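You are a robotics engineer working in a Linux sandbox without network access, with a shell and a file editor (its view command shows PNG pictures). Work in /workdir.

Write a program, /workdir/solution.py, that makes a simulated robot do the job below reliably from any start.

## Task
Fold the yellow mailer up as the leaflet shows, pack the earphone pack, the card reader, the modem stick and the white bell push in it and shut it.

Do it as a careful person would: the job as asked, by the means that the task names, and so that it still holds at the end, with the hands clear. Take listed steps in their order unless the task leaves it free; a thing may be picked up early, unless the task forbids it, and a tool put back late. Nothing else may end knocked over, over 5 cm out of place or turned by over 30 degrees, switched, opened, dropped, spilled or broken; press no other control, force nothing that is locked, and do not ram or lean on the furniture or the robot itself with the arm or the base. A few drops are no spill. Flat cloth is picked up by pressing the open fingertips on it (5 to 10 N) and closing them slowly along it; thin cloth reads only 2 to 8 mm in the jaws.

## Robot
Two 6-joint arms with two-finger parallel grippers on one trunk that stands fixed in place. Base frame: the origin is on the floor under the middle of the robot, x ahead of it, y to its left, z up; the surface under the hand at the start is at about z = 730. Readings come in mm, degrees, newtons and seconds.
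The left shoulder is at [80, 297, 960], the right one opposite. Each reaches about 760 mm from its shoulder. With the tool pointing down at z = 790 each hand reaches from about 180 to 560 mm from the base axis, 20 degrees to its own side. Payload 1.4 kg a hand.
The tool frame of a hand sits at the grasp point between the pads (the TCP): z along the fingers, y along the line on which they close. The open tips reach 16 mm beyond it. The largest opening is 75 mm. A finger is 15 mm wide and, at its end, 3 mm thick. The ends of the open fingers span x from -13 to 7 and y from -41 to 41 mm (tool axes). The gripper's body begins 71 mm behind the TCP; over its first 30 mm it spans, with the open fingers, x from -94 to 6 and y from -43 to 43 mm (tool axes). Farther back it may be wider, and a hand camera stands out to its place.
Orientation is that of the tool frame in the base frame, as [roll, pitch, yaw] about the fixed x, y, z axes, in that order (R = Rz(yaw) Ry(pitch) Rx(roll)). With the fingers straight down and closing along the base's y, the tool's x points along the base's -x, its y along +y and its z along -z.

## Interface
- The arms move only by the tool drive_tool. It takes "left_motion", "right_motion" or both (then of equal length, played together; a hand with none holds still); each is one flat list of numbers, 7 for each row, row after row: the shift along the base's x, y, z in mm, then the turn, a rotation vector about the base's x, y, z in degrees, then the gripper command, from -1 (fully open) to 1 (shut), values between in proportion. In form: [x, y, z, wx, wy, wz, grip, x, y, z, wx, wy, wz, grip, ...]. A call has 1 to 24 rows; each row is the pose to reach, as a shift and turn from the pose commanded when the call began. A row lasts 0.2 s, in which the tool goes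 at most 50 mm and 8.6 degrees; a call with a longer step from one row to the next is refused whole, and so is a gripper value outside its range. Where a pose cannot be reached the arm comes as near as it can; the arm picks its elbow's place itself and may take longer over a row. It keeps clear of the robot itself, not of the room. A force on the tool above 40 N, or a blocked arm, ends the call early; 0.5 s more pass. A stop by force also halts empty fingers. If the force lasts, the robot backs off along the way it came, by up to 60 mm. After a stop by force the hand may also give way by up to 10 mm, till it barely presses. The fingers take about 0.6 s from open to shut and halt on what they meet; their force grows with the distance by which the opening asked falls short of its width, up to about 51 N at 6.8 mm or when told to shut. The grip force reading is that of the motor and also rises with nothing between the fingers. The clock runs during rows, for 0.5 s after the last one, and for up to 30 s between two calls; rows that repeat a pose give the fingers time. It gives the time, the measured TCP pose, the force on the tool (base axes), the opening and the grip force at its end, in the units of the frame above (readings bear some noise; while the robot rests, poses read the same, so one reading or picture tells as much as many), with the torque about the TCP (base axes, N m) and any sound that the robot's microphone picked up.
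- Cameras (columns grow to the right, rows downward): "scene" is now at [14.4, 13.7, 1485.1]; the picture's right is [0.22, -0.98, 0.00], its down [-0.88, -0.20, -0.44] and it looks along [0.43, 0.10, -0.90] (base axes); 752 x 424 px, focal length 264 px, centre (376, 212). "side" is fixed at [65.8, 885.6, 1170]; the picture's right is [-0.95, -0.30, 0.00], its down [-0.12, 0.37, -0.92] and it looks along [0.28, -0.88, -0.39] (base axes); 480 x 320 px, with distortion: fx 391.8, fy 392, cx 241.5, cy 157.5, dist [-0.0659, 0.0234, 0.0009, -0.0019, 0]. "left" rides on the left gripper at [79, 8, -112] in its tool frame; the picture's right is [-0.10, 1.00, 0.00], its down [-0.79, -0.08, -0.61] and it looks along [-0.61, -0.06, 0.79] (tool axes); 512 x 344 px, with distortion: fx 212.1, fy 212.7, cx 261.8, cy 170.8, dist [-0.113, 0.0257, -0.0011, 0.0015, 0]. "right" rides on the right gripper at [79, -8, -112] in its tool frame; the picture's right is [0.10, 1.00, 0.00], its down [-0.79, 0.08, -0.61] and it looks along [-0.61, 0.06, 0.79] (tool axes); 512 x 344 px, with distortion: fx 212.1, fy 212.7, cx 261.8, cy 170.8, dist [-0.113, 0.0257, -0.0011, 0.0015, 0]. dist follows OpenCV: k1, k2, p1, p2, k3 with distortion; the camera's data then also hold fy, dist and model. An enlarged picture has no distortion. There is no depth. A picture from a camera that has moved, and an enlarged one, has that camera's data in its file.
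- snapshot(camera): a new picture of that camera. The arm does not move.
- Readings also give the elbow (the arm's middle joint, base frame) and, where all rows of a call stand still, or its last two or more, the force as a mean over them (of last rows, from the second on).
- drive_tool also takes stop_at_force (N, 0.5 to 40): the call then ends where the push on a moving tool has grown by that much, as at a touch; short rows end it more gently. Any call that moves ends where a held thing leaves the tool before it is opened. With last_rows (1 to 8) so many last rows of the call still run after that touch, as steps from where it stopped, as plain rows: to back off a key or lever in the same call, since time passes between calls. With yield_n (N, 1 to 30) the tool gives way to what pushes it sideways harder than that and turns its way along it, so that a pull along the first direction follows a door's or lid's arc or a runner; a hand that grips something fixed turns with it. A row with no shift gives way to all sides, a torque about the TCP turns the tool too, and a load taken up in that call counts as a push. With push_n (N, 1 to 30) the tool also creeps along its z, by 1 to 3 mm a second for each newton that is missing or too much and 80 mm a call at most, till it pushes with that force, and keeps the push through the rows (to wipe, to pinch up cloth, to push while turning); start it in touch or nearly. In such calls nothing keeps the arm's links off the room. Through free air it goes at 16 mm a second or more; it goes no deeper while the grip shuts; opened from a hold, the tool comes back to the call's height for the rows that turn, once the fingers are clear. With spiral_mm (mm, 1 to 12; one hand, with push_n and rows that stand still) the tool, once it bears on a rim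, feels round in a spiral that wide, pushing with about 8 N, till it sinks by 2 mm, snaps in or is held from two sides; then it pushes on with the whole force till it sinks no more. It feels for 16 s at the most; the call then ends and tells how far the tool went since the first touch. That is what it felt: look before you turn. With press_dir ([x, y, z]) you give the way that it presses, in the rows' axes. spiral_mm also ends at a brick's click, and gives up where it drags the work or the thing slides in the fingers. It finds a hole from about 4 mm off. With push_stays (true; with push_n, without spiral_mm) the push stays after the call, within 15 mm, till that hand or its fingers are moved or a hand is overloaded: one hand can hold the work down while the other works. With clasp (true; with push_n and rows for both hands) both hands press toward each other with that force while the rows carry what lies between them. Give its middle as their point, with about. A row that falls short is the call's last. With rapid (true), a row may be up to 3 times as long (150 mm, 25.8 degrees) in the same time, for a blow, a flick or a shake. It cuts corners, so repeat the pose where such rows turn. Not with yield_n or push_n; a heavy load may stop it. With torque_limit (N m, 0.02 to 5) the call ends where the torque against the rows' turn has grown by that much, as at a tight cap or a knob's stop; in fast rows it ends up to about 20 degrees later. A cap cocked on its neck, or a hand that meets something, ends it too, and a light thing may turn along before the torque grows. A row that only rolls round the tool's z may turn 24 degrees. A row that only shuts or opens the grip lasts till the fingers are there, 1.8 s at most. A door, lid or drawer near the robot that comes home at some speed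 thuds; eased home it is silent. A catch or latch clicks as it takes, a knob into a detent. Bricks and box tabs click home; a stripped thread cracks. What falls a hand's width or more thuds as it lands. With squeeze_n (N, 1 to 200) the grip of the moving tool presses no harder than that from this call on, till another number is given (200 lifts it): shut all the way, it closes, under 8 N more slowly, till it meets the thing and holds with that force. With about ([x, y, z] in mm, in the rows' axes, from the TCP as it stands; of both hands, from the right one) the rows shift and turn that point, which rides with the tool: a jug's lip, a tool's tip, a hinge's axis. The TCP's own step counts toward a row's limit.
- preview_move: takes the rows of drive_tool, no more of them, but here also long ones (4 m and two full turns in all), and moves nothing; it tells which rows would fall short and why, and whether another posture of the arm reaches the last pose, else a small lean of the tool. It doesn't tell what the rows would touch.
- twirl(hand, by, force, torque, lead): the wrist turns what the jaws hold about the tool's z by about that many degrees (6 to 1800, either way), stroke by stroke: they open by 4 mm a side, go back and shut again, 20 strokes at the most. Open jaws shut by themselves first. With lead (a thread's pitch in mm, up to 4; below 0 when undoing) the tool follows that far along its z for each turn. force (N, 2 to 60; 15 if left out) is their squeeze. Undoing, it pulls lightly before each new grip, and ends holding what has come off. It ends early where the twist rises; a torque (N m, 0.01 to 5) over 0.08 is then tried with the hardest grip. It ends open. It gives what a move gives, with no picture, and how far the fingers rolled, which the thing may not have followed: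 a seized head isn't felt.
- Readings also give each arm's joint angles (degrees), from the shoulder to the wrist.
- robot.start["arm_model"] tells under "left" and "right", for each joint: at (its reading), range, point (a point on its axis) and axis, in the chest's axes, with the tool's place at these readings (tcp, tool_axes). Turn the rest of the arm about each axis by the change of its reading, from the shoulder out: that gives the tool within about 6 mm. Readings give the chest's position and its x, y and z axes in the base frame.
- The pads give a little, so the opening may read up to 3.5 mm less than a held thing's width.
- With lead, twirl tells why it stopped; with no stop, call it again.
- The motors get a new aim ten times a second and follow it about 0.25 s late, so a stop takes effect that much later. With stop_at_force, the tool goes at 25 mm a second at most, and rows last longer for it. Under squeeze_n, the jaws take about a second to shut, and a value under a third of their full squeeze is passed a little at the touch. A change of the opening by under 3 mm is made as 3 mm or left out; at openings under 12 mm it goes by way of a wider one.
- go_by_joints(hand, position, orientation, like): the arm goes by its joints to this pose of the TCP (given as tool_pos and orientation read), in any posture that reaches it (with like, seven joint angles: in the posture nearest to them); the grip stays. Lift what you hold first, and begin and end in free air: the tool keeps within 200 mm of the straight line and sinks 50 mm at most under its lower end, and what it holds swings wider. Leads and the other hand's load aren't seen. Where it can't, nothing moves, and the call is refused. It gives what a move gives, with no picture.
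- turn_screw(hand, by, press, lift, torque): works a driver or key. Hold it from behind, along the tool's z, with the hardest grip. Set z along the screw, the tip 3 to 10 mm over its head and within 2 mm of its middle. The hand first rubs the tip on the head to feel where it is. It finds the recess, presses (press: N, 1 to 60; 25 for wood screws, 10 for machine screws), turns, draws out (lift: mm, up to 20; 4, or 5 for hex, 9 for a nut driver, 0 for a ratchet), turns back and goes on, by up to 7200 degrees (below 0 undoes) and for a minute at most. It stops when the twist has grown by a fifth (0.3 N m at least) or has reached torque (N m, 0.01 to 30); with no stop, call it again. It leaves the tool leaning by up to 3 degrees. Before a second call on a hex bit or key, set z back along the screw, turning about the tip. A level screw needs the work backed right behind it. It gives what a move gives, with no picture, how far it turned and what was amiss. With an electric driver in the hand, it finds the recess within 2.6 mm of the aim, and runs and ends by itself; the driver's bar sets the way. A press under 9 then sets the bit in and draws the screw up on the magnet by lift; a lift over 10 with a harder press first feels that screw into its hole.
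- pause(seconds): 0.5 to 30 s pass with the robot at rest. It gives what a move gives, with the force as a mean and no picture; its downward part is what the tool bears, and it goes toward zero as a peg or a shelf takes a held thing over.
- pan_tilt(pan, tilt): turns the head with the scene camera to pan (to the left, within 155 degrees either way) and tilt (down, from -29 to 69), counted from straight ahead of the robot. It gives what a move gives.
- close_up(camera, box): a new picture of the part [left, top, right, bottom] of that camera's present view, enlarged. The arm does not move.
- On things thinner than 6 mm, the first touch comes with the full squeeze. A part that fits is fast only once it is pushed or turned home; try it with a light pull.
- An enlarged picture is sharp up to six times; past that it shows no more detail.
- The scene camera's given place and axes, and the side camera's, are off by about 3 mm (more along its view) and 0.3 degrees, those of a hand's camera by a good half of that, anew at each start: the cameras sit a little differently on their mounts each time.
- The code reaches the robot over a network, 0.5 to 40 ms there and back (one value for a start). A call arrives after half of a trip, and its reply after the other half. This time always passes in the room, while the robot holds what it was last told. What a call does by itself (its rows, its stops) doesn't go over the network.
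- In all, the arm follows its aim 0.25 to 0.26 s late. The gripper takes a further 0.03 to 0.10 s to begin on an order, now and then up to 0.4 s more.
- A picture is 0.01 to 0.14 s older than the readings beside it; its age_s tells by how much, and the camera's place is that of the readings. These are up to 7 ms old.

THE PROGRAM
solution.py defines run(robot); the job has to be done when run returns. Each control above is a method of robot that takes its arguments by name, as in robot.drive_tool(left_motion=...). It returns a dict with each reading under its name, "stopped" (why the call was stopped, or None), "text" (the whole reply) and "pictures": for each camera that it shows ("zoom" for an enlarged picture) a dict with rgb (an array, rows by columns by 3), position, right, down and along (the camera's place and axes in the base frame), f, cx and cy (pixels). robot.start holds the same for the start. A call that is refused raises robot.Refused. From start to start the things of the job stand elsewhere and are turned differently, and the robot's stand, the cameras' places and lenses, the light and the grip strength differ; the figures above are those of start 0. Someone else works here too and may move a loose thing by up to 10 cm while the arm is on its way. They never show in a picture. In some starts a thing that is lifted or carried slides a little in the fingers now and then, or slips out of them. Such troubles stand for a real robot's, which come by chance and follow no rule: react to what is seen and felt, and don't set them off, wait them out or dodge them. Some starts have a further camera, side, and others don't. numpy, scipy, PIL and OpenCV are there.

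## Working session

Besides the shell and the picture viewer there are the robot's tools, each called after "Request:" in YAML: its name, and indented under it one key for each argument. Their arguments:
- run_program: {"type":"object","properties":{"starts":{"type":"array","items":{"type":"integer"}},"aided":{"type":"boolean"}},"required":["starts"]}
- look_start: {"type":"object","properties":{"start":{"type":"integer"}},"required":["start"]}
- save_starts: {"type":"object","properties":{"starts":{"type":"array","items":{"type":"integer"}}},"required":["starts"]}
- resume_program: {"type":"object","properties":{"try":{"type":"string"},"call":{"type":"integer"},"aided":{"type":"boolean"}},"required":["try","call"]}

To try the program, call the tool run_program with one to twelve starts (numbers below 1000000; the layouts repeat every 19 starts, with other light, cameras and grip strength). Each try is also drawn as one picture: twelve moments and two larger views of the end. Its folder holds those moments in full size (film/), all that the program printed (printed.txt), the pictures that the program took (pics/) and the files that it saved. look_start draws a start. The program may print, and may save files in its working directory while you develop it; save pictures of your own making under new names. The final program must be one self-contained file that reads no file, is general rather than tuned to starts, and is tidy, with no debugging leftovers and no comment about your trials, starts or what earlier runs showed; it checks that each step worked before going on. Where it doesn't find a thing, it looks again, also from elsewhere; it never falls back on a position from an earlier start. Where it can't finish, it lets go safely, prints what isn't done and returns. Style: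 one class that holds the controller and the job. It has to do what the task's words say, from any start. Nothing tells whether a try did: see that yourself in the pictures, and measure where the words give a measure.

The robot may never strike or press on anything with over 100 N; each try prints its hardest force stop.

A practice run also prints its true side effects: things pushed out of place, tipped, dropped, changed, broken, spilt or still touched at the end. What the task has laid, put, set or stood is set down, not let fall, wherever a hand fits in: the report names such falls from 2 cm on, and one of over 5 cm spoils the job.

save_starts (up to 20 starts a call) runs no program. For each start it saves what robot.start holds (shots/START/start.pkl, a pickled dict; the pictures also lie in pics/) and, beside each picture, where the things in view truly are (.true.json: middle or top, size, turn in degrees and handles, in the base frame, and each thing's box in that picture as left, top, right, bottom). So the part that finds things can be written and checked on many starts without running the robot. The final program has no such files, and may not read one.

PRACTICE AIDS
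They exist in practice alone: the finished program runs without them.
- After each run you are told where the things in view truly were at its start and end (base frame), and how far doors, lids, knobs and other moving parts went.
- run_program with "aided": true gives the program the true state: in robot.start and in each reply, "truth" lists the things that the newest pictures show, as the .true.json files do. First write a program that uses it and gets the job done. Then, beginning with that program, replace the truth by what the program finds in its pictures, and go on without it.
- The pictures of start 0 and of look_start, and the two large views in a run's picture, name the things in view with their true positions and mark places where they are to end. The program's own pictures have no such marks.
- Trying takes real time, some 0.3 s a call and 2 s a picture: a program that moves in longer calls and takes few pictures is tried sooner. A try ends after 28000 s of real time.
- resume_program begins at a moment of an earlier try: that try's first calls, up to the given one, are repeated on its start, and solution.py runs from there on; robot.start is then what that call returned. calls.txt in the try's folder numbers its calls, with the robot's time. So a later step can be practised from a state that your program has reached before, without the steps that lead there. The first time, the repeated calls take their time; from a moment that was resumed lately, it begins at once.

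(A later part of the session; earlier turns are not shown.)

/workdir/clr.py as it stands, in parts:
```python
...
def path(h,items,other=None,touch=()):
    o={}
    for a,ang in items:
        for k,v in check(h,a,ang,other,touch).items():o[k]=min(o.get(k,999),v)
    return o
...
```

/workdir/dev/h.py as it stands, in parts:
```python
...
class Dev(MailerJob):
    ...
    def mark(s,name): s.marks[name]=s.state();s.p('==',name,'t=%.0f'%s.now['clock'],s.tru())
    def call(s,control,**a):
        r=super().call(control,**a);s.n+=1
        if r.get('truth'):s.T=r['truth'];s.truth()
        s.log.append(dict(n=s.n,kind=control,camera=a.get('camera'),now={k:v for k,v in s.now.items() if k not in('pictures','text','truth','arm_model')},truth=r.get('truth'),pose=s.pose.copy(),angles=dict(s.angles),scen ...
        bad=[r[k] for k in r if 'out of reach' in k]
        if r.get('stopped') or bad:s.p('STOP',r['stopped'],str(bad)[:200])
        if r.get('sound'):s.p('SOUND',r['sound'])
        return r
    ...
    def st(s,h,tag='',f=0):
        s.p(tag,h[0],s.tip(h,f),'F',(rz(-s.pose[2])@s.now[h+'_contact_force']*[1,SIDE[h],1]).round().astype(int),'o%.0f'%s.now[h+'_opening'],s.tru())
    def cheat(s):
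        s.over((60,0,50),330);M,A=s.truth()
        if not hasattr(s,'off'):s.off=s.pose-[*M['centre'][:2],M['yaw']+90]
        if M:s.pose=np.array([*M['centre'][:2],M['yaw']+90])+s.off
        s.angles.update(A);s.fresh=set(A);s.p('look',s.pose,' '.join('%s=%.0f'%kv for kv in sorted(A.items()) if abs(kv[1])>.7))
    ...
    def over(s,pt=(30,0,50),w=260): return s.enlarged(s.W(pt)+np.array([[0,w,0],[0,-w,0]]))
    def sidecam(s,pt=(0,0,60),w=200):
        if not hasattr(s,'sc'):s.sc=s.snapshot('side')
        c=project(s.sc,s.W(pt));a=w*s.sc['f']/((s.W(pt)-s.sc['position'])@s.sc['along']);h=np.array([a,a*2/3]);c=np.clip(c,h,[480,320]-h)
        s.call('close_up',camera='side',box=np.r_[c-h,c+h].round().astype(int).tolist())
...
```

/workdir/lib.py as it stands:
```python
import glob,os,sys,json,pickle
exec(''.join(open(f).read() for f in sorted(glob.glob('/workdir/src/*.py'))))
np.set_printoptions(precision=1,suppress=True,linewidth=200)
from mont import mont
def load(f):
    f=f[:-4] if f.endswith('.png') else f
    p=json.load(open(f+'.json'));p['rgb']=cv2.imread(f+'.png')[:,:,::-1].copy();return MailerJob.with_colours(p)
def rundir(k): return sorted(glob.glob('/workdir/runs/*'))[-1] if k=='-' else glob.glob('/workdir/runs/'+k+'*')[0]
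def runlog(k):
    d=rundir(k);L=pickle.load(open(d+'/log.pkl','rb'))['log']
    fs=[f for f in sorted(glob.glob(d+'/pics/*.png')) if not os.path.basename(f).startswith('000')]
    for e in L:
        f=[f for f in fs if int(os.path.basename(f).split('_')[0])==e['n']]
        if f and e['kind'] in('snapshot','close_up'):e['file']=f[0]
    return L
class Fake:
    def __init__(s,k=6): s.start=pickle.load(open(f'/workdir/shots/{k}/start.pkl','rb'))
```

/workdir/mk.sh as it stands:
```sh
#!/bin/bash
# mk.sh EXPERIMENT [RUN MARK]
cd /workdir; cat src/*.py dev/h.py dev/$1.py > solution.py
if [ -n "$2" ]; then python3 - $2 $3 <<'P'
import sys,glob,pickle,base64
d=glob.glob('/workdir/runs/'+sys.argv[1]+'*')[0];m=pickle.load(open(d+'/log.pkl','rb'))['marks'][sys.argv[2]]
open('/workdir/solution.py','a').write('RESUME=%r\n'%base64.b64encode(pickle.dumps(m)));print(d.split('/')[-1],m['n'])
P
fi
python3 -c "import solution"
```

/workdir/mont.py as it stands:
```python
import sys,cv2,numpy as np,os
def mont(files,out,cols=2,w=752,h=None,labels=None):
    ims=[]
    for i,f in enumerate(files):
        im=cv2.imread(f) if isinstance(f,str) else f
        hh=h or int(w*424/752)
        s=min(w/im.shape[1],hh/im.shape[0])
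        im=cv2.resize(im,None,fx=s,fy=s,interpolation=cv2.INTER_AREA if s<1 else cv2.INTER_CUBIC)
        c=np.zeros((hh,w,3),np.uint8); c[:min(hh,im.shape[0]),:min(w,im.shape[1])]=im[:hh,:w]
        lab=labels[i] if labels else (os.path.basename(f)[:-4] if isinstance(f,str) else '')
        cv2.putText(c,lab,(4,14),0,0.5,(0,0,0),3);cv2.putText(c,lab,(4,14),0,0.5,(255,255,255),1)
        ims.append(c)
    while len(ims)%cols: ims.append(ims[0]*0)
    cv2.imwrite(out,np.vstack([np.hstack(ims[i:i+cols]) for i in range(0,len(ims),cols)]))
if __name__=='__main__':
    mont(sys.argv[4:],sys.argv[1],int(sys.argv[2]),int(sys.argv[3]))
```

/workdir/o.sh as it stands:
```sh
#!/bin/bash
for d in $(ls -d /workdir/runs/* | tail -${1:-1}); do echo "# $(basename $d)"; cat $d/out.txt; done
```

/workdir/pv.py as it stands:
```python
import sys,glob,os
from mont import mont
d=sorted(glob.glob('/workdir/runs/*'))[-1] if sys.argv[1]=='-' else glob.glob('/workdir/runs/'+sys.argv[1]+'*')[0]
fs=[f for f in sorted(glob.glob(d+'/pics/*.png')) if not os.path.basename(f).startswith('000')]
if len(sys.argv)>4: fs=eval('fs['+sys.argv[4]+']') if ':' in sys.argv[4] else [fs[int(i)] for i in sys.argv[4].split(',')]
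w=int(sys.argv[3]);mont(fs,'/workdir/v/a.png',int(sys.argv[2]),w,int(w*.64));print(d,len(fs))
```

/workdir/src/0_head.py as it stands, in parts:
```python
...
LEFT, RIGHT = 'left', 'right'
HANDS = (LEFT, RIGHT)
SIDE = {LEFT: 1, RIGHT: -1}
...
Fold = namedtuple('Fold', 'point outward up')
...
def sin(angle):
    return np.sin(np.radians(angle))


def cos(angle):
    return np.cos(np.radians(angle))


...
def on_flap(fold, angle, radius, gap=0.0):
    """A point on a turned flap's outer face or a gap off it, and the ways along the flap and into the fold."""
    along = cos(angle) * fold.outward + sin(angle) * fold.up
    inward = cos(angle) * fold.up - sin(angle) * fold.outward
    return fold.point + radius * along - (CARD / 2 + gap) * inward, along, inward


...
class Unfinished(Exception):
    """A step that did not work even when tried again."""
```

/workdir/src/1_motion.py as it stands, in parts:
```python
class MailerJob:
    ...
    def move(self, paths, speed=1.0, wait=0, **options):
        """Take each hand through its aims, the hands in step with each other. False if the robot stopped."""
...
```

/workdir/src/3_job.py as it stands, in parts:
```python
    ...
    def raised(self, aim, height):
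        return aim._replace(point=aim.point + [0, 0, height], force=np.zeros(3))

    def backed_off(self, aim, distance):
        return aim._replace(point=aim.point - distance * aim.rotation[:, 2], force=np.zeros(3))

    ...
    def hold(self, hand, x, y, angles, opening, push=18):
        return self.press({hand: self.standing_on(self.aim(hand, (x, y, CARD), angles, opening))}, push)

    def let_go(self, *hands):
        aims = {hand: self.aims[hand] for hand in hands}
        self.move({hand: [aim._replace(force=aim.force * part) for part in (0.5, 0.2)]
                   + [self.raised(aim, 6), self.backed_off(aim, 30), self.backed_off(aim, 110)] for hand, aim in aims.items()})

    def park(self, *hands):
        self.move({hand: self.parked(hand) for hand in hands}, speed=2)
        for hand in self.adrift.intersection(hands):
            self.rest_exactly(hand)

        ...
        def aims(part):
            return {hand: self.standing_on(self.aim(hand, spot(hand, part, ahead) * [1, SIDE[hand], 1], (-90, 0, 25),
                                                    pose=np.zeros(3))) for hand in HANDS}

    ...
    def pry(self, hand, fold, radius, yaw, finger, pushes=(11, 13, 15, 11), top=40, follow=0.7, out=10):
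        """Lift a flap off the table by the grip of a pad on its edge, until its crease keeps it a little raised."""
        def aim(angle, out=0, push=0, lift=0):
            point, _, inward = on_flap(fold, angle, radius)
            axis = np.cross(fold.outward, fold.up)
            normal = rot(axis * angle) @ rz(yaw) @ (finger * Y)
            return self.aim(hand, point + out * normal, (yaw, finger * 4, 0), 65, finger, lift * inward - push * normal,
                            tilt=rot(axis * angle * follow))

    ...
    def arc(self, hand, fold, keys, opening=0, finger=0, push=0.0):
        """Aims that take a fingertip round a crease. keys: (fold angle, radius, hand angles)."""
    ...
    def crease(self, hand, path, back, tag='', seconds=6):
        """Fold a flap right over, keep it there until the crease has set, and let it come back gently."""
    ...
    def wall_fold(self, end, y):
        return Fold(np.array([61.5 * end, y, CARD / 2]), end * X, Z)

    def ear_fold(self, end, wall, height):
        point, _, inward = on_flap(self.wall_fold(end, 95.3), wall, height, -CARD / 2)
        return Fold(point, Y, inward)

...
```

```bash
cd /workdir && cat > dev/x7.py <<'E'
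def ears(s,L):
    s.crease(L,s.arc(L,s.ear_fold(-1,s.angles['front'],42),[(-28,45,(-90,0,35)),(70,42,(-90,0,35)),(155,42,(-90,0,15))],0,0,2),4,'fear')
    s.crease(L,s.arc(L,s.ear_fold(1,s.angles['back'],40),[(-25,45,(-90,-10,60)),(40,45,(-90,-15,55)),(155,42,(-90,-20,10))],0,0,2),4,'bear')
    s.park(L);s.cheat()
def experiment(s):
    L,R=LEFT,RIGHT
    ears(s,L);s.sidecam();s.let_go(R);s.park(R);s.cheat();s.mark('ears1')
E
./mk.sh x7 029_start6 back; cat clr.py | head -70; cat d2.py | head -40
```

```text
029_start6 90
from lib import *
from scipy.spatial import cKDTree
def grid(xs,ys,hs): return np.array([[x,y,16-h] for x in xs for y in ys for h in hs],float)
ls=np.linspace
def parts(o):
    tip=[];root=[]
    for s in(1,-1):
        for h in range(0,63,6):
            (tip if h<=42 else root).append(grid(ls(-7-.75*h,5,2+h//12),[s*o/2,s*(o/2+3+.37*h)],[h]))
        root.append(grid(ls(-90,6,9),s*ls(o/2,o/2+28,3),[68,84]));root.append(grid([-70],s*ls(o/2,o/2+28,3),[62]));root.append(grid(ls(-90,6,9),s*ls(o/2-40,o/2,3),[76]))
    body=[grid(ls(-94,6,9),ls(-43,43,8),[87,102])]+[np.array([[-44+29*cos(a),29*sin(a),16-h] for a in range(0,360,40)]) for h in range(110,220,15)]
    return dict(tip=np.vstack(tip),root=np.vstack(root),body=np.vstack(body),cam=np.vstack([grid([64,94],[-22,0,22],[113,143]),grid(ls(-10,60,6),[0],[135])]))
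SPH=np.array([[cos(a)*cos(b),sin(a)*cos(b),sin(b)] for a in range(0,360,45) for b in(-60,-20,20,60)])
J=MailerJob(Fake())
def cloud(h,a):
    p=a.point-a.rotation@[-1,a.shift,16];q=inverse(h,p,a.rotation,np.array([30,30,70,60,90,0.]));at,R,pts,ax=chain(h,q)
    C={k:v@a.rotation.T+p for k,v in parts(a.opening).items()}
    C['arm']=np.vstack([pts[4]+42*SPH]+[pts[3]+t*(pts[2]-pts[3])+38*SPH for t in ls(0,1,7)])
    return C,q,(np.minimum(q-JOINT_LOW,JOINT_HIGH-q).min() if np.linalg.norm(at-p)<1 else -99)
def dist(name,fr,P):
    R,t=fr[name];L=(P-t)@R;O=PANELS[name].outline;a=O;b=np.roll(O,-1,0);d=L[:,None,:2]-a
    u=np.clip((d*(b-a)).sum(2)/((b-a)**2).sum(1),0,1);e=np.linalg.norm(d-u[...,None]*(b-a),axis=2).min(1)*~inside(O,L[:,:2])
    return np.hypot(e,L[:,2]).min()-1.5
def check(h,a,ang,other=None,touch=(),low=True):
    C,q,m=cloud(h,a);fr=panel_frames(J.pose,ang);o={'jl':m}
    for k,P in C.items():
        for n in PANELS:
            if not(k=='tip' and any(t in n for t in touch)) and (k!='tip' or fr[n][0][2,2]<.999):o[k+'/'+n]=dist(n,fr,P)
        if k!='tip':o[k+'/table']=P[:,2].min()-TABLE
        o[k+'/slab']=np.hypot(np.maximum(P[:,0]-165,0),np.maximum(np.abs(P[:,2]-838)-38,0)).min()-15
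    if other is not None:
        D=np.vstack(list(cloud(OTHER[h],other)[0].values()));o['hands']=cKDTree(D).query(np.vstack(list(C.values())))[0].min()-20
    return o
def worst(o,n=3): return ' '.join(f'{k}={v:.0f}' for k,v in sorted(o.items(),key=lambda x:x[1])[:n])
def path(h,items,other=None,touch=()):
    o={}
    for a,ang in items:
        for k,v in check(h,a,ang,other,touch).items():o[k]=min(o.get(k,999),v)
    return o
def on(name,ang,xy,off=0):
    """point on a panel, in the mailer's frame; off>0 is beyond the outer face"""
    R,t=panel_frames([0,0,0],ang)[name];return R@[*xy,-1.5-off]+t-[0,0,TABLE]
def search(fun,opts,n=6):
    R=[(min(o.values()),x,worst(o)) for x in opts for o in [fun(x)]]
    for r in sorted(R,key=lambda r:-r[0])[:n]:print('  ',r[1],r[2])
import itertools
prod=itertools.product
from clr import *
def grip(phi,t,B,o=0,y=62,r=34):
    g=Fold(np.array([61.5,y,1.5]),-X,Z)
    hinge=on_flap(g,phi,123,-1.5)[0];p,al,inw=on_flap(Fold(hinge,-X,Z),t,r,-1.5)
    return J.aim(LEFT,p,(-90,t-90,B),o)
for pose in((320,0,-40),(320,40,-40),(350,30,-25),(355,40,-15)):
    J.pose=np.array(pose,float);hold=J.aim(RIGHT,(108,30,3),(-90,12,35),0);print(pose,'hold',cloud(RIGHT,hold)[1])
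    a=J.aim(LEFT,(-124.3-14,72,0),(-90,-5,0),65,-1);print(' pry',worst(check(LEFT,a,{},hold)),cloud(LEFT,a)[1])
    a=J.aim(LEFT,(-124.3-22,72,4),(-90,-16,20),45,-1);print(' hook',worst(check(LEFT,a,{},hold)),cloud(LEFT,a)[1])
    for B in(20,35):
      for phi,t in((90,90),(105,105),(0,142)):
        a=grip(phi,t,B);print('  ',B,phi,t,worst(check(LEFT,a,{'front':140,'back':35} if phi==0 else {},hold if phi else None,['front'])),cloud(LEFT,a)[1])
print('wing pinch')
for x0 in(330,350):
  J.pose=np.array([x0,0,0.]);hold=J.aim(RIGHT,(0,195,3),(-90,0,35),75)
  for B in(45,60,70):
    for t in(30,45,90,142):
        p,al,inw=on_flap(J.wall_fold(1,110),t,130,-1.5);a=J.aim(LEFT,p,(-90,90-t,B),30 if t<100 else 0)
        print(x0,B,t,worst(check(LEFT,a,{'front':84,'back':min(t,140)},hold,['left wing'])),cloud(LEFT,a)[1])
```

```bash
cd /workdir && ls runs | tail -5
```

```text
028_start6
029_start12
029_start17
029_start6
029_start7
```

Request:
resume_program:
  try: "029_start6"
  call: 90
  aided: true

```text
start 6: the program ran to its end; ended at 184 s after 17 calls; force stops 0; side effects: none; picture: runs/030_start6/film.png
truly, at the start (base frame, mm): yellow mailer middle [389.0, -10.0, 731.0], turned -91.0 degrees; earphone pack middle [549.0, -370.0, 738.0], turned 3.0 degrees; yellow mailer inside top [393.0, -11.0, 733.0], turned -91.0 degrees; card reader middle [543.0, -234.0, 738.0], turned -74.0 degrees; modem stick middle [475.0, 277.0, 738.0], turned 90.0 degrees; white bell push middle [624.0, 239.0, 739.0], turned 139.0 degrees; yellow mailer right wall top middle [384.0, -175.0, 731.0], turned to 0.0 degrees (shut 90.0, open 0.0); yellow mailer right inner wall middle [384.0, -210.0, 731.0], turned to 0.0 degrees (shut 90.0, open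 0.0); yellow mailer right outer wall middle [385.0, -140.0, 731.0], turned to 0.0 degrees (shut 90.0, open 0.0); yellow mailer right front ear middle [294.0, -130.0, 731.0], turned to -0.0 degrees (shut 90.0, open 0.0); yellow mailer right back ear middle [477.0, -135.0, 731.0], turned to 0.0 degrees (shut 90.0, open 0.0); yellow mailer front wall middle [296.0, -8.0, 731.0], turned to 0.0 degrees (shut 90.0, open 0.0); yellow mailer back wall middle [482.0, -13.0, 731.0], turned to -0.0 degrees (shut 90.0, open 0.0); yellow mailer right lid wing middle [571.0, -126.0, 731.0], turned to 0.0 degrees (shut 90.0, open 0.0); yellow mailer lid middle [573.0, -15.0, 731.0], turned to -0.0 degrees (shut 90.0, open 0.0); yellow mailer left front ear middle [300.0, 114.0, 731.0], turned to -0.0 degrees (shut 90.0, open 0.0)
truly, at the end (base frame, mm): yellow mailer middle [352.0, 6.0, 732.0], turned -90.0 degrees; earphone pack middle [549.0, -370.0, 738.0], turned 3.0 degrees; yellow mailer inside top [356.0, 6.0, 733.0], turned -90.0 degrees; card reader middle [543.0, -234.0, 738.0], turned -74.0 degrees; modem stick middle [475.0, 277.0, 738.0], turned 90.0 degrees; white bell push middle [624.0, 239.0, 739.0], turned 139.0 degrees; yellow mailer left inner wall middle [351.0, 205.0, 733.0], turned to 0.6 degrees (shut 90.0, open 0.0); yellow mailer right inner wall middle [353.0, -194.0, 732.0], turned to 0.2 degrees (shut 90.0, open 0.0); yellow mailer left wall top middle [351.0, 170.0, 732.0], turned to 1.1 degrees (shut 90.0, open 0.0); yellow mailer right wall top middle [353.0, -159.0, 732.0], turned to -0.2 degrees (shut 90.0, open 0.0); yellow mailer left front ear middle [286.0, 128.0, 761.0], turned to 1.3 degrees (shut 90.0, open 0.0); yellow mailer right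 front ear middle [286.0, -117.0, 761.0], turned to -1.0 degrees (shut 90.0, open 0.0); yellow mailer left outer wall middle [352.0, 136.0, 731.0], turned to 0.0 degrees (shut 90.0, open 0.0); yellow mailer right outer wall middle [353.0, -124.0, 732.0], turned to 0.0 degrees (shut 90.0, open 0.0); yellow mailer left lid wing middle [466.0, 116.0, 844.0], turned to 1.5 degrees (shut 90.0, open 0.0); yellow mailer left back ear middle [402.0, 101.0, 771.0], turned to 89.8 degrees (shut 90.0, open 0.0)
truly, parts that move: yellow mailer right wall top turns from 90 (shut) to 0 (open) degrees: 0 at the start, -0.2 to 0.1 on the way, -0.2 at the end; yellow mailer right inner wall turns from 90 (shut) to 0 (open) degrees: 0 at the start, 0 to 0.2 on the way, 0.2 at the end; yellow mailer right outer wall turns from 90 (shut) to 0 (open) degrees: 0 at the start, 0 to 0.6 on the way, 0 at the end; yellow mailer right front ear turns from 90 (shut) to 0 (open) degrees: -0 at the start, -9.1 to -0 on the way, -1 at the end; yellow mailer right back ear turns from 90 (shut) to 0 (open) degrees: 0 at the start, -5.6 to 0.1 on the way, -0.9 at the end; yellow mailer front wall turns from 90 (shut) to 0 (open) degrees: 0 at the start, 0 to 139.2 on the way, 81.3 at the end; yellow mailer back wall turns from 90 (shut) to 0 (open) degrees: -0 at the start, -0 to 80 on the way, 64.1 at the end; yellow mailer right lid wing turns from 90 (shut) to 0 (open) degrees: 0 at the start, 0 to 0.2 on the way, 0.2 at the end
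```

```bash
cd /workdir && ./o.sh && python3 pv.py - 2 1500 -3:
```

```text
# 030_start6
92 over fear l [-61.1  61.3  42.4] F [-3  3  2] o0 M[350, 5, 732],1,t0 fr=98 lbea=-1 lfea=1 lto=1 rbea=-1 rfea=-1
93 held l [-61.2  61.2  42.4] F [-3  4  1] o0 M[350, 5, 732],1,t0 fr=98 lbea=-1 lfea=1 lto=1 rbea=-1 rfea=-1
95 left l [-25.9 136.8 137.7] F [ 2 -2 -3] o0 M[352, 5, 732],0,t0 lbea=-1 lfea=1 lto=1 lwi=2 rbea=-1 rfea=-1
97 over bear l [55.4 55.  47.3] F [-4  5  1] o0 M[352, 5, 732],0,t0 ba=64 lbea=153 lwi=2 li=1 rbea=-1 rfea=-1
98 held l [55.5 55.  47.4] F [-3  3  1] o0 M[352, 6, 732],0,t0 ba=64 lbea=153 lwi=2 li=1 rbea=-1 rfea=-1
100 left l [  1.  145.4 128.8] F [ 0 -2 -3] o0 M[352, 6, 732],0,t0 lbea=90 lfea=1 lto=1 lwi=2 rbea=-1 rfea=-1
102 look [353.9   3.6  -0.6] back=64 front=81 left back ear=90 left front ear=1 left top=1 left wing=2 lid=1 right back ear=-1 right front ear=-1
107 look [353.9   3.6  -0.6] back=64 front=81 left back ear=90 left front ear=1 left top=1 left wing=2 lid=1 right back ear=-1 right front ear=-1
107 == ears1 t=184 M[352, 6, 732],0,t0 lbea=90 lfea=1 lto=1 lwi=2 rfea=-1
107 end t=184 real=91
/workdir/runs/030_start6 3
```

View /workdir/v/a.png

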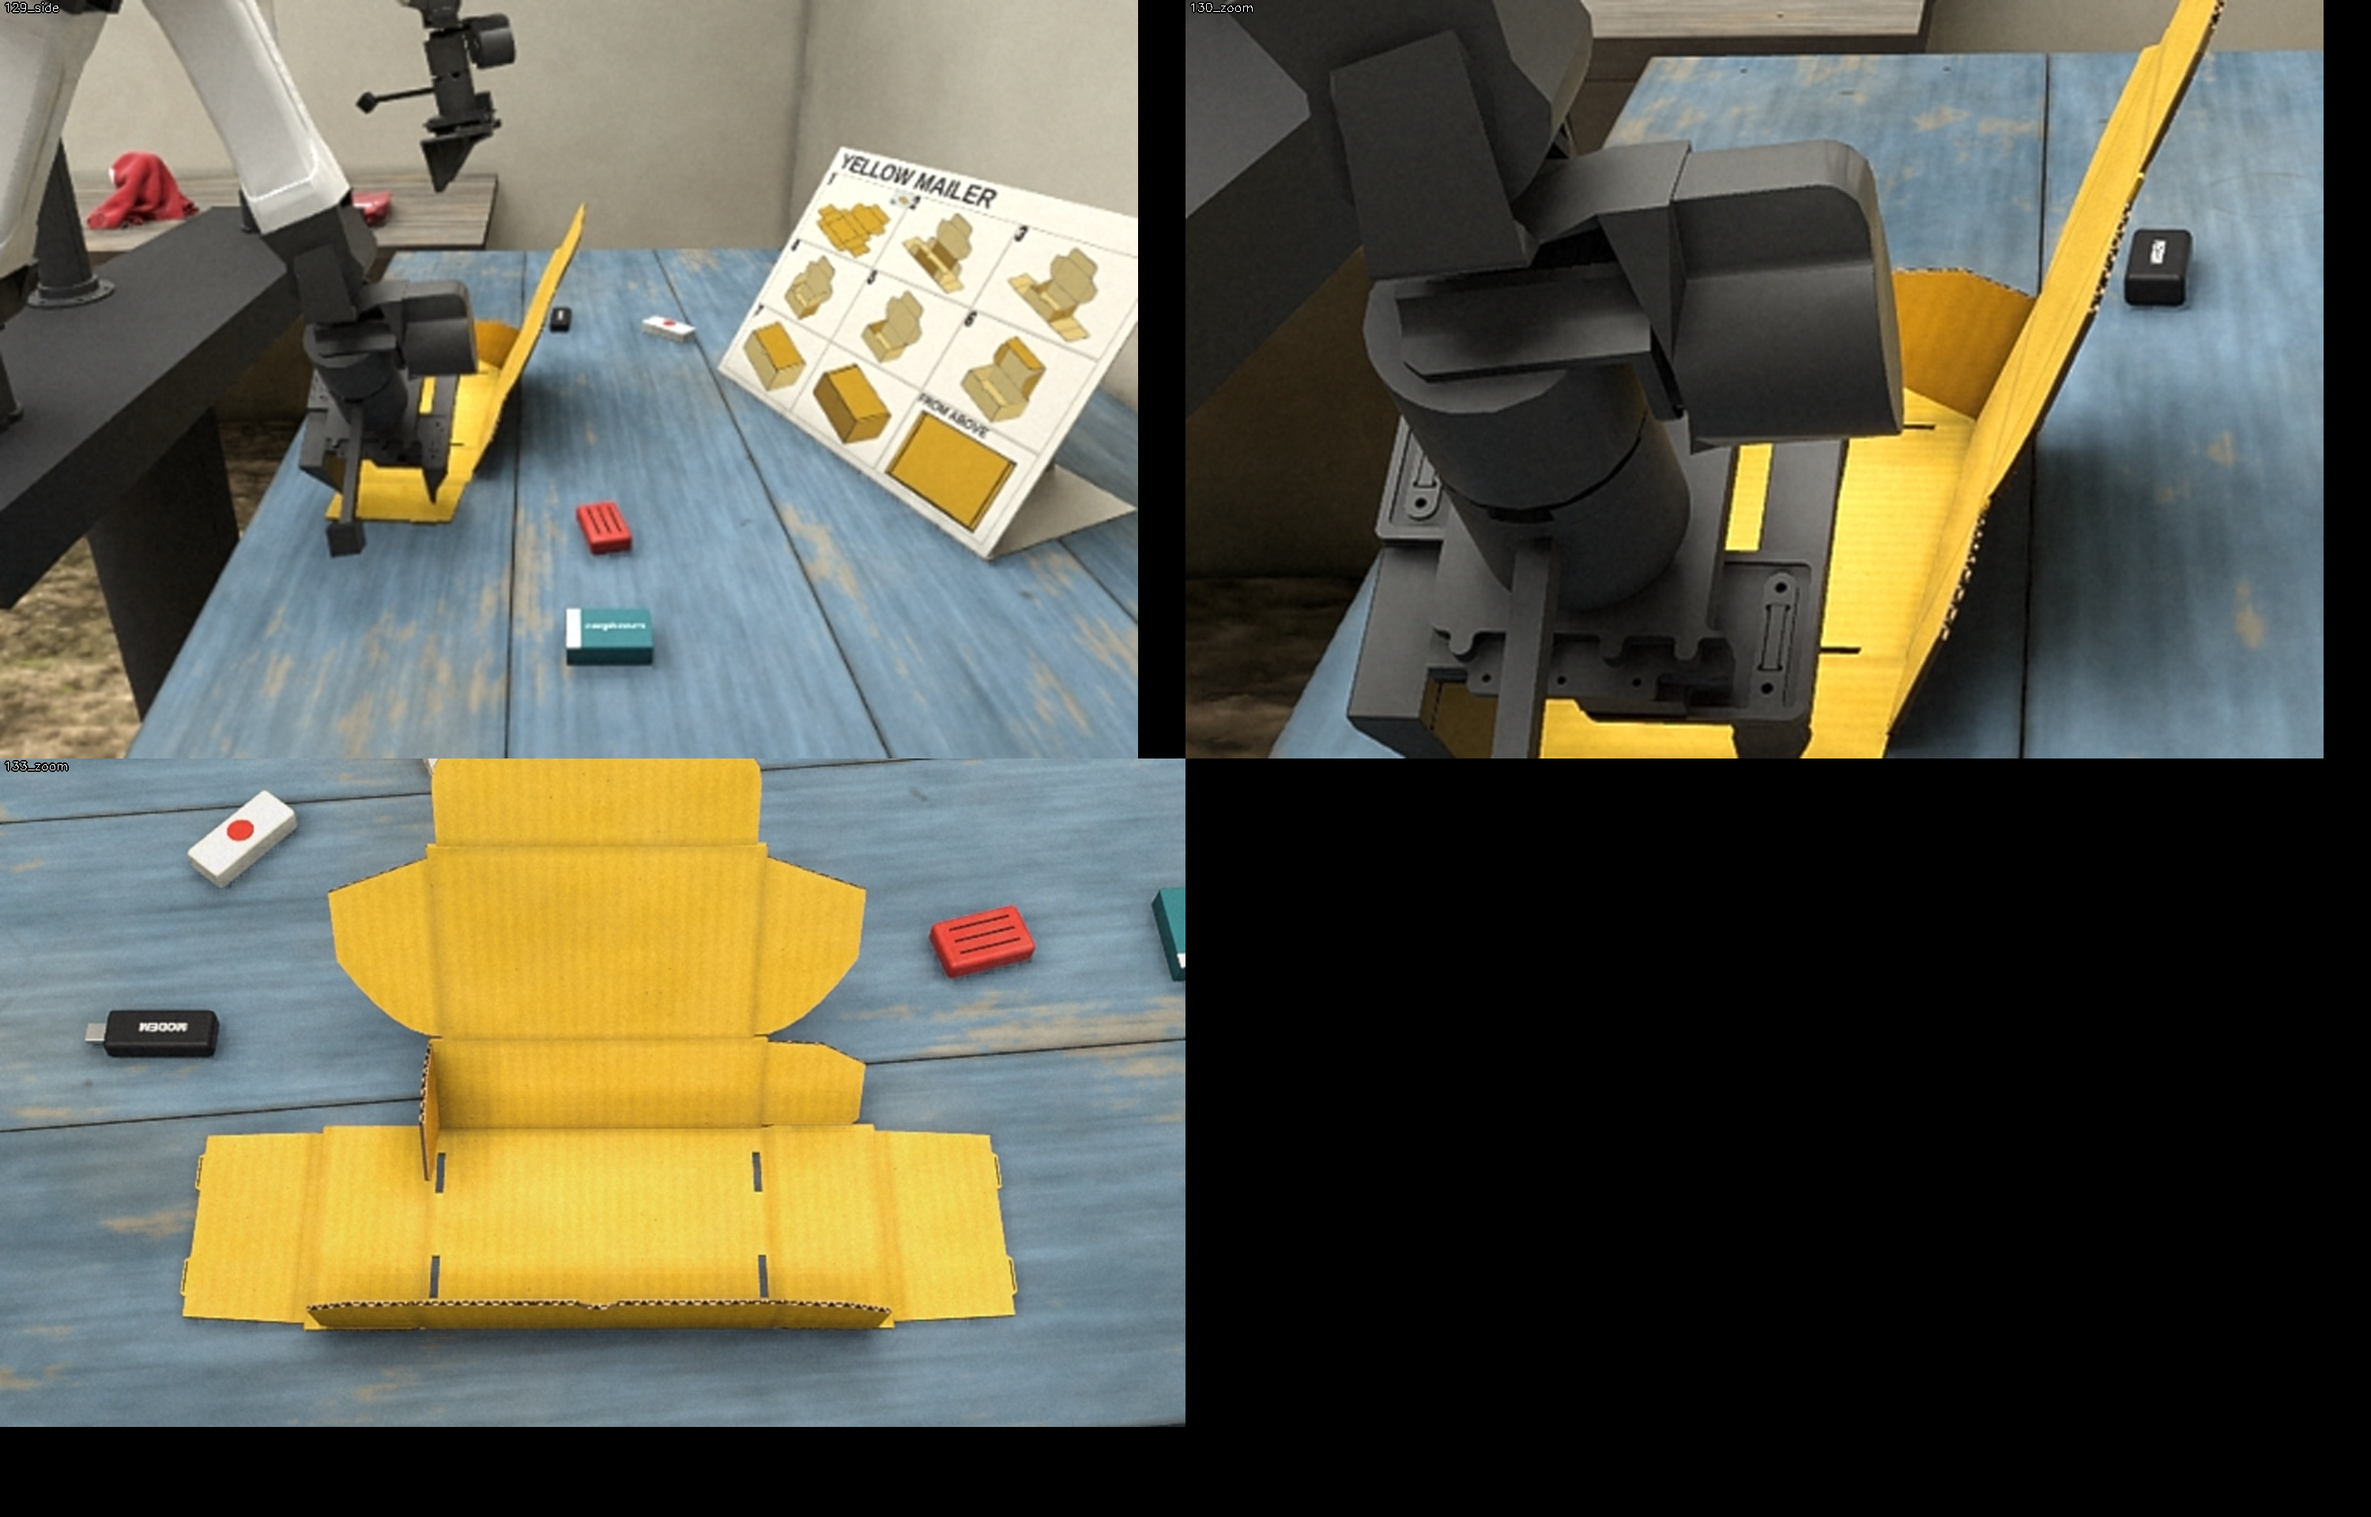

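```bash
cd /workdir && cat >> dev/h.py <<'E'
def steps(s,h,path,n=2,f=0,speed=.8,tag=''):
    for i in range(0,len(path),n):
        ok=s.move({h:path[i:i+n]},speed=speed);s.st(h,tag+str(i+n-1),f)
        if not ok:raise Unfinished('stop')
E
cat > dev/x7.py <<'E'
def ears(s,L,dbg=False):
    p=s.arc(L,s.ear_fold(-1,s.angles['front'],27),[(-25,48,(-90,0,50)),(20,52,(-90,0,50)),(60,52,(-90,0,45)),(100,46,(-90,0,30)),(148,42,(-90,5,15))],0,0,2)
    if dbg:
        s.move({L:[s.backed_off(p[0],110),s.backed_off(p[0],40)]},speed=2);steps(s,L,p,2)
        s.call('pause',seconds=6);s.move({L:[a._replace(force=np.zeros(3)) for a in p[:-6:-1]]},speed=.8);s.move({L:s.backed_off(s.aims[L],100)},speed=1.5)
    else: s.crease(L,p,4,'fear')
    s.crease(L,s.arc(L,s.ear_fold(1,s.angles['back'],40),[(-25,45,(-90,-10,60)),(40,45,(-90,-15,55)),(155,42,(-90,-20,10))],0,0,2),4,'bear')
    s.park(L);s.cheat()
def experiment(s):
    L,R=LEFT,RIGHT
    ears(s,L,True);s.let_go(R);s.park(R);s.cheat();s.mark('ears1')
    s.hold(L,0,195,(-90,0,35),75,20);ears(s,R);s.let_go(L);s.park(L);s.cheat();s.mark('ears2')
E
./mk.sh x7 029_start6 back
```

```text
029_start6 90
```

Request:
resume_program:
  try: "029_start6"
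  call: 90
  aided: true

```text
start 6: the program ran to its end; ended at 233 s after 39 calls; force stops 0; side effects: none; picture: runs/031_start6/film.png
truly, at the start (base frame, mm): yellow mailer middle [389.0, -10.0, 731.0], turned -91.0 degrees; earphone pack middle [549.0, -370.0, 738.0], turned 3.0 degrees; yellow mailer inside top [393.0, -11.0, 733.0], turned -91.0 degrees; card reader middle [543.0, -234.0, 738.0], turned -74.0 degrees; modem stick middle [475.0, 277.0, 738.0], turned 90.0 degrees; white bell push middle [624.0, 239.0, 739.0], turned 139.0 degrees; yellow mailer right wall top middle [384.0, -175.0, 731.0], turned to 0.0 degrees (shut 90.0, open 0.0); yellow mailer right inner wall middle [384.0, -210.0, 731.0], turned to 0.0 degrees (shut 90.0, open 0.0); yellow mailer right outer wall middle [385.0, -140.0, 731.0], turned to 0.0 degrees (shut 90.0, open 0.0); yellow mailer right front ear middle [294.0, -130.0, 731.0], turned to -0.0 degrees (shut 90.0, open 0.0); yellow mailer right back ear middle [477.0, -135.0, 731.0], turned to 0.0 degrees (shut 90.0, open 0.0); yellow mailer front wall middle [296.0, -8.0, 731.0], turned to 0.0 degrees (shut 90.0, open 0.0); yellow mailer back wall middle [482.0, -13.0, 731.0], turned to -0.0 degrees (shut 90.0, open 0.0); yellow mailer right lid wing middle [571.0, -126.0, 731.0], turned to 0.0 degrees (shut 90.0, open 0.0); yellow mailer lid middle [573.0, -15.0, 731.0], turned to -0.0 degrees (shut 90.0, open 0.0); yellow mailer left front ear middle [300.0, 114.0, 731.0], turned to -0.0 degrees (shut 90.0, open 0.0)
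truly, at the end (base frame, mm): yellow mailer middle [349.0, 5.0, 732.0], turned -89.0 degrees; earphone pack middle [549.0, -370.0, 738.0], turned 3.0 degrees; yellow mailer inside top [353.0, 5.0, 733.0], turned -89.0 degrees; card reader middle [543.0, -234.0, 738.0], turned -74.0 degrees; modem stick middle [475.0, 277.0, 738.0], turned 90.0 degrees; white bell push middle [624.0, 239.0, 739.0], turned 139.0 degrees; yellow mailer left inner wall middle [346.0, 204.0, 732.0], turned to 0.3 degrees (shut 90.0, open 0.0); yellow mailer right inner wall middle [353.0, -194.0, 732.0], turned to 0.1 degrees (shut 90.0, open 0.0); yellow mailer left wall top middle [347.0, 170.0, 732.0], turned to -0.3 degrees (shut 90.0, open 0.0); yellow mailer right wall top middle [352.0, -160.0, 732.0], turned to -0.1 degrees (shut 90.0, open 0.0); yellow mailer left outer wall middle [347.0, 135.0, 732.0], turned to 0.0 degrees (shut 90.0, open 0.0); yellow mailer right outer wall middle [352.0, -125.0, 732.0], turned to 0.0 degrees (shut 90.0, open 0.0); yellow mailer left front ear middle [303.0, 98.0, 769.0], turned to 92.6 degrees (shut 90.0, open 0.0); yellow mailer right front ear middle [306.0, -90.0, 769.0], turned to 92.3 degrees (shut 90.0, open 0.0); yellow mailer left lid wing middle [472.0, 117.0, 838.0], turned to 1.4 degrees (shut 90.0, open 0.0); yellow mailer left back ear middle [402.0, 100.0, 772.0], turned to 90.9 degrees (shut 90.0, open 0.0)
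truly, parts that move: yellow mailer right wall top turns from 90 (shut) to 0 (open) degrees: 0 at the start, -0.1 to 0 on the way, -0.1 at the end; yellow mailer right inner wall turns from 90 (shut) to 0 (open) degrees: 0 at the start, 0 to 0.1 on the way, 0.1 at the end; yellow mailer right outer wall turns from 90 (shut) to 0 (open) degrees: 0 at the start, 0 to 0.6 on the way, 0 at the end; yellow mailer right front ear turns from 90 (shut) to 0 (open) degrees: -0 at the start, -1 to 157 on the way, 92.3 at the end; yellow mailer right back ear turns from 90 (shut) to 0 (open) degrees: 0 at the start, -0.9 to 152.5 on the way, 89.6 at the end; yellow mailer front wall turns from 90 (shut) to 0 (open) degrees: 0 at the start, 0 to 83.7 on the way, 71.2 at the end; yellow mailer back wall turns from 90 (shut) to 0 (open) degrees: -0 at the start, -0 to 78 on the way, 58.6 at the end; yellow mailer right lid wing turns from 90 (shut) to 0 (open) degrees: 0 at the start, 0 to 0.2 on the way, 0.2 at the end
```

```bash
cd /workdir && ./o.sh && python3 pv.py - 2 700 -2:
```

```text
# 031_start6
92 1 l [-75.  143.4  26.8] F [-3 -3  1] o0 M[349, 5, 732],1,t0 lbea=-1 lfea=2 rbea=-1 rfea=-1
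93 3 l [-54.6 144.8  28.6] F [-6 -2  3] o0 M[349, 5, 732],1,t0 lbea=-1 lfea=14 rbea=-1 rfea=-1
94 5 l [-34.9 134.3  29.4] F [ 2  3 -2] o0 M[349, 5, 733],1,t1 lbea=-1 lfea=42 lou=-1 rbea=-1 rfea=-1
95 7 l [-21.4 112.   32.9] F [-3  3  0] o0 M[349, 5, 732],1,t0 lbea=-1 lfea=80 rbea=-1 rfea=-1
96 9 l [-22.6  88.   35.2] F [-3  3 -1] o0 M[349, 5, 732],1,t0 fr=84 lbea=-1 lfea=115 rbea=-1 rfea=-1
97 11 l [-32.  72.  34.] F [-2  3  2] o0 M[349, 5, 732],1,t0 fr=84 lbea=-1 lfea=140 rbea=-1 rfea=-1
98 13 l [-48.3  61.4  31.7] F [-4  5  2] o0 M[349, 5, 732],1,t0 fr=76 lbea=-1 lfea=158 rbea=-1 rfea=-1
103 over bear l [56.4 56.4 47.8] F [-4  5  1] o0 M[349, 5, 732],1,t0 ba=63 lbea=154 lfea=93 lwi=2 li=1 rfea=-1
104 held l [56.4 56.3 47.9] F [-3  3  1] o0 M[349, 5, 732],1,t0 ba=63 lbea=154 lfea=93 lwi=2 li=1 rfea=-1
106 left l [  1.8 146.9 128.1] F [-2 -2 -5] o0 M[349, 5, 732],1,t0 lbea=91 lfea=93 lwi=2 rbea=-1 rfea=-1
108 look [350.9   2.6   0.4] back=63 front=72 left back ear=91 left front ear=93 left wing=2 lid=1 right back ear=-1 right front ear=-1
111 look [350.9   2.6   0.4] back=63 front=72 left back ear=91 left front ear=93 left wing=2 lid=1 right back ear=-1 right front ear=-1
111 == ears1 t=188 M[349, 5, 732],1,t0 lbea=91 lfea=93 lwi=2 rfea=-1
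116 over fear r [-51.5  62.2  32.3] F [-4  4  2] o0 M[349, 5, 732],1,t0 fr=74 lbea=91 lfea=93 rbea=-1 rfea=157
117 held r [-51.4  62.1  32.4] F [-3  4  2] o0 M[349, 5, 732],1,t0 fr=74 lbea=91 lfea=93 rbea=-1 rfea=157
119 left r [-26.8 138.4 126.7] F [ 0 -2 -2] o0 M[349, 5, 732],1,t0 lbea=91 lfea=93 rfea=92
121 over bear r [65.4 59.9 46.5] F [0 1 1] o0 M[349, 5, 732],1,t0 ba=59 lfea=93 li=1 rbea=152 rfea=92
122 held r [65.4 59.9 46.4] F [-3  4  0] o0 M[349, 5, 732],1,t0 ba=59 lfea=93 li=1 rbea=152 rfea=92
124 left r [ 13.6 145.2 134.6] F [ 2  0 -3] o0 M[349, 5, 732],1,t0 lbea=91 lfea=93 rbea=90 rfea=92
126 look [350.9   2.6   0.4] back=59 front=71 left back ear=91 left front ear=93 left wing=1 lid=1 right back ear=90 right front ear=92
129 look [350.9   2.6   0.4] back=59 front=71 left back ear=91 left front ear=93 left wing=1 lid=1 right back ear=90 right front ear=92
129 == ears2 t=233 M[349, 5, 732],1,t0 lbea=91 lfea=93 lwi=1 rfea=92
129 end t=233 real=212
/workdir/runs/031_start6 2
```

View /workdir/v/a.png

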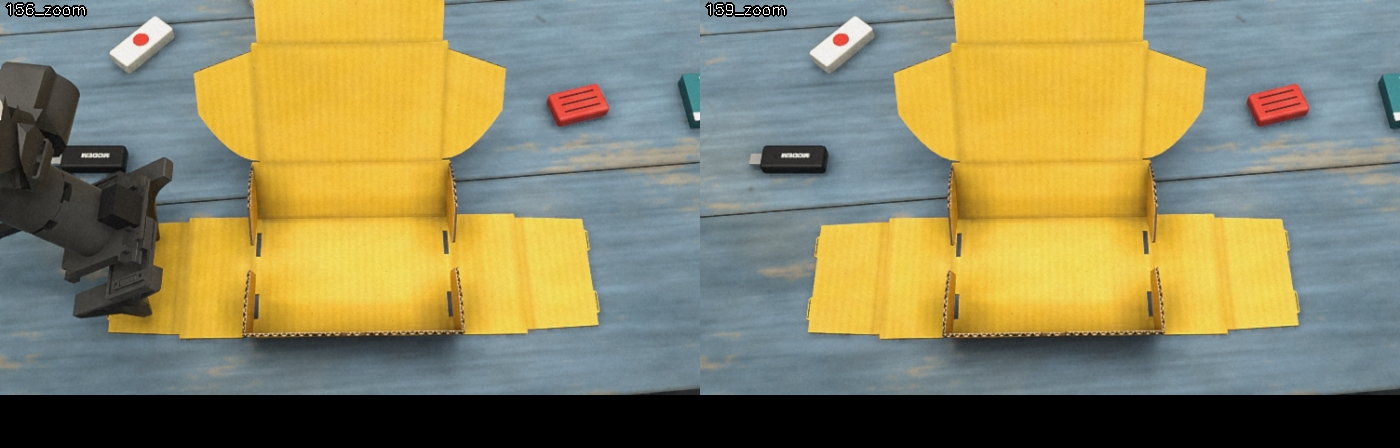

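```bash
cd /workdir
cat > dev/x8.py <<'E'
def erect(s,L):
    p=s.arc(L,s.wall_fold(1,104),[(s.angles['back']-12,150,(-90,4,40)),(97,150,(-90,4,40))],40,1,1.5);s.crease(L,p,2,'back',2)
    p=s.arc(L,s.wall_fold(-1,50),[(s.angles['front']-20,52,(-90,-12,20)),(97,50,(-90,-12,20))],35,-1,2);s.crease(L,p,2,'front',2)
def roll(s,L,beta,a,o,f=0):
    up=np.array([8,95+4*cos(beta)-45*sin(beta),66+45*cos(beta)+4*sin(beta)])
    return s.aim(L,up,(0,a,35),o,-1)
def side(s,L):
    fold=Fold(np.array([0,98.2,1.5]),Y,Z)
    if not s.pry(L,fold,130.8,0,1,pushes=(7,9,11)):raise Unfinished('pry')
    s.st(L,'pried',1)
    s.move({L:s.raised(s.aims[L],40)})
    def under(ang,r,o,a=58,gap=0): return s.aim(L,on_flap(fold,ang,r,gap)[0]+8*X,(0,a,35),o,-1)
    s.move({L:[s.raised(under(5,150,0),50),under(5,150,0)]},speed=1.5);s.cheat();s.mark('pried')
    steps(s,L,[under(5,115,0),under(20,108,0),under(40,105,10),under(60,105,35,60),under(80,108,60,64),under(92,108,67,64)],2,-1)
    s.over((0,60,50),200)
    P=[]
    for beta in range(30,181,15):
        up=np.array([8,95-45*sin(beta)+1.5*cos(beta),66+45*cos(beta)+1.5*sin(beta)]);lo=np.array([8,100,45]);d=lo-up
        a=np.degrees(np.arctan2(-d[2],d[1]))
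        P.append(s.aim(L,lo,(0,max(a,0),35),np.linalg.norm(d) if a>0 else d[1],1))
    for i in range(0,len(P),2):
        steps(s,L,P[i:i+2],2,1,.5,'b%d_'%(45+15*i))
        if i in(4,8):s.over((0,60,50),200)
    s.move({L:P[-1]._replace(opening=0,shift=0,point=P[-1].point-5*SIDE[L]*Y)},wait=5);s.st(L,'squeezed');s.over((0,60,50),200);s.mark('squeezed')
def experiment(s):
    L,R=LEFT,RIGHT
    s.hold(R,0,195,(-90,0,35),75,20);erect(s,L);s.let_go(R);s.park(*HANDS);s.cheat();s.mark('erect')
    s.hold(R,8,45,(0,0,30),30);s.st(R,'hold')
    side(s,L)
E
./mk.sh x8 031_start6 ears2
```

```text
031_start6 129
```

Request:
resume_program:
  try: "031_start6"
  call: 129
  aided: true

```text
start 6: the program ran to its end; ended at 288 s after 32 calls; force stops 0; side effects: none; picture: runs/032_start6/film.png
truly, at the start (base frame, mm): yellow mailer middle [389.0, -10.0, 731.0], turned -91.0 degrees; earphone pack middle [549.0, -370.0, 738.0], turned 3.0 degrees; yellow mailer inside top [393.0, -11.0, 733.0], turned -91.0 degrees; card reader middle [543.0, -234.0, 738.0], turned -74.0 degrees; modem stick middle [475.0, 277.0, 738.0], turned 90.0 degrees; white bell push middle [624.0, 239.0, 739.0], turned 139.0 degrees; yellow mailer right wall top middle [384.0, -175.0, 731.0], turned to 0.0 degrees (shut 90.0, open 0.0); yellow mailer right inner wall middle [384.0, -210.0, 731.0], turned to 0.0 degrees (shut 90.0, open 0.0); yellow mailer right outer wall middle [385.0, -140.0, 731.0], turned to 0.0 degrees (shut 90.0, open 0.0); yellow mailer right front ear middle [294.0, -130.0, 731.0], turned to -0.0 degrees (shut 90.0, open 0.0); yellow mailer right back ear middle [477.0, -135.0, 731.0], turned to 0.0 degrees (shut 90.0, open 0.0);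 yellow mailer front wall middle [296.0, -8.0, 731.0], turned to 0.0 degrees (shut 90.0, open 0.0); yellow mailer back wall middle [482.0, -13.0, 731.0], turned to -0.0 degrees (shut 90.0, open 0.0); yellow mailer right lid wing middle [571.0, -126.0, 731.0], turned to 0.0 degrees (shut 90.0, open 0.0); yellow mailer lid middle [573.0, -15.0, 731.0], turned to -0.0 degrees (shut 90.0, open 0.0); yellow mailer left front ear middle [300.0, 114.0, 731.0], turned to -0.0 degrees (shut 90.0, open 0.0)
truly, at the end (base frame, mm): yellow mailer middle [351.0, -26.0, 731.0], turned -91.0 degrees; earphone pack middle [549.0, -370.0, 738.0], turned 3.0 degrees; yellow mailer inside top [355.0, -26.0, 733.0], turned -91.0 degrees; card reader middle [543.0, -234.0, 738.0], turned -74.0 degrees; modem stick middle [475.0, 277.0, 738.0], turned 90.0 degrees; white bell push middle [624.0, 239.0, 739.0], turned 139.0 degrees; yellow mailer front wall middle [285.0, -25.0, 762.0], turned to 81.7 degrees (shut 90.0, open 0.0); yellow mailer left inner wall middle [355.0, 173.0, 732.0], turned to 0.2 degrees (shut 90.0, open 0.0); yellow mailer left wall top middle [354.0, 139.0, 732.0], turned to -0.2 degrees (shut 90.0, open 0.0); yellow mailer right front ear middle [311.0, -119.0, 765.0], turned to 92.2 degrees (shut 90.0, open 0.0); yellow mailer left front ear middle [314.0, 68.0, 765.0], turned to 92.5 degrees (shut 90.0, open 0.0); yellow mailer back wall middle [420.0, -27.0, 762.0], turned to 76.8 degrees (shut 90.0, open 0.0); yellow mailer left outer wall middle [354.0, 104.0, 732.0], turned to 0.0 degrees (shut 90.0, open 0.0); yellow mailer right back ear middle [391.0, -122.0, 767.0], turned to 89.5 degrees (shut 90.0, open 0.0); yellow mailer lid middle [440.0,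 -28.0, 851.0], turned to 0.9 degrees (shut 90.0, open 0.0); yellow mailer left back ear middle [395.0, 68.0, 767.0], turned to 90.8 degrees (shut 90.0, open 0.0)
truly, parts that move: yellow mailer right wall top turns from 90 (shut) to 0 (open) degrees: 0 at the start, -0.2 to 0 on the way, -0.2 at the end; yellow mailer right inner wall turns from 90 (shut) to 0 (open) degrees: 0 at the start, 0 to 0.2 on the way, 0.2 at the end; yellow mailer right outer wall turns from 90 (shut) to 0 (open) degrees: 0 at the start, 0 to 0.6 on the way, 0.2 at the end; yellow mailer right front ear turns from 90 (shut) to 0 (open) degrees: -0 at the start, -1 to 157 on the way, 92.2 at the end; yellow mailer right back ear turns from 90 (shut) to 0 (open) degrees: 0 at the start, -0.9 to 152.5 on the way, 89.5 at the end; yellow mailer front wall turns from 90 (shut) to 0 (open) degrees: 0 at the start, 0 to 92.2 on the way, 81.7 at the end; yellow mailer back wall turns from 90 (shut) to 0 (open) degrees: -0 at the start, -0 to 78.5 on the way, 76.8 at the end; yellow mailer right lid wing turns from 90 (shut) to 0 (open) degrees: 0 at the start, 0 to 0.2 on the way, 0.2 at the end
```

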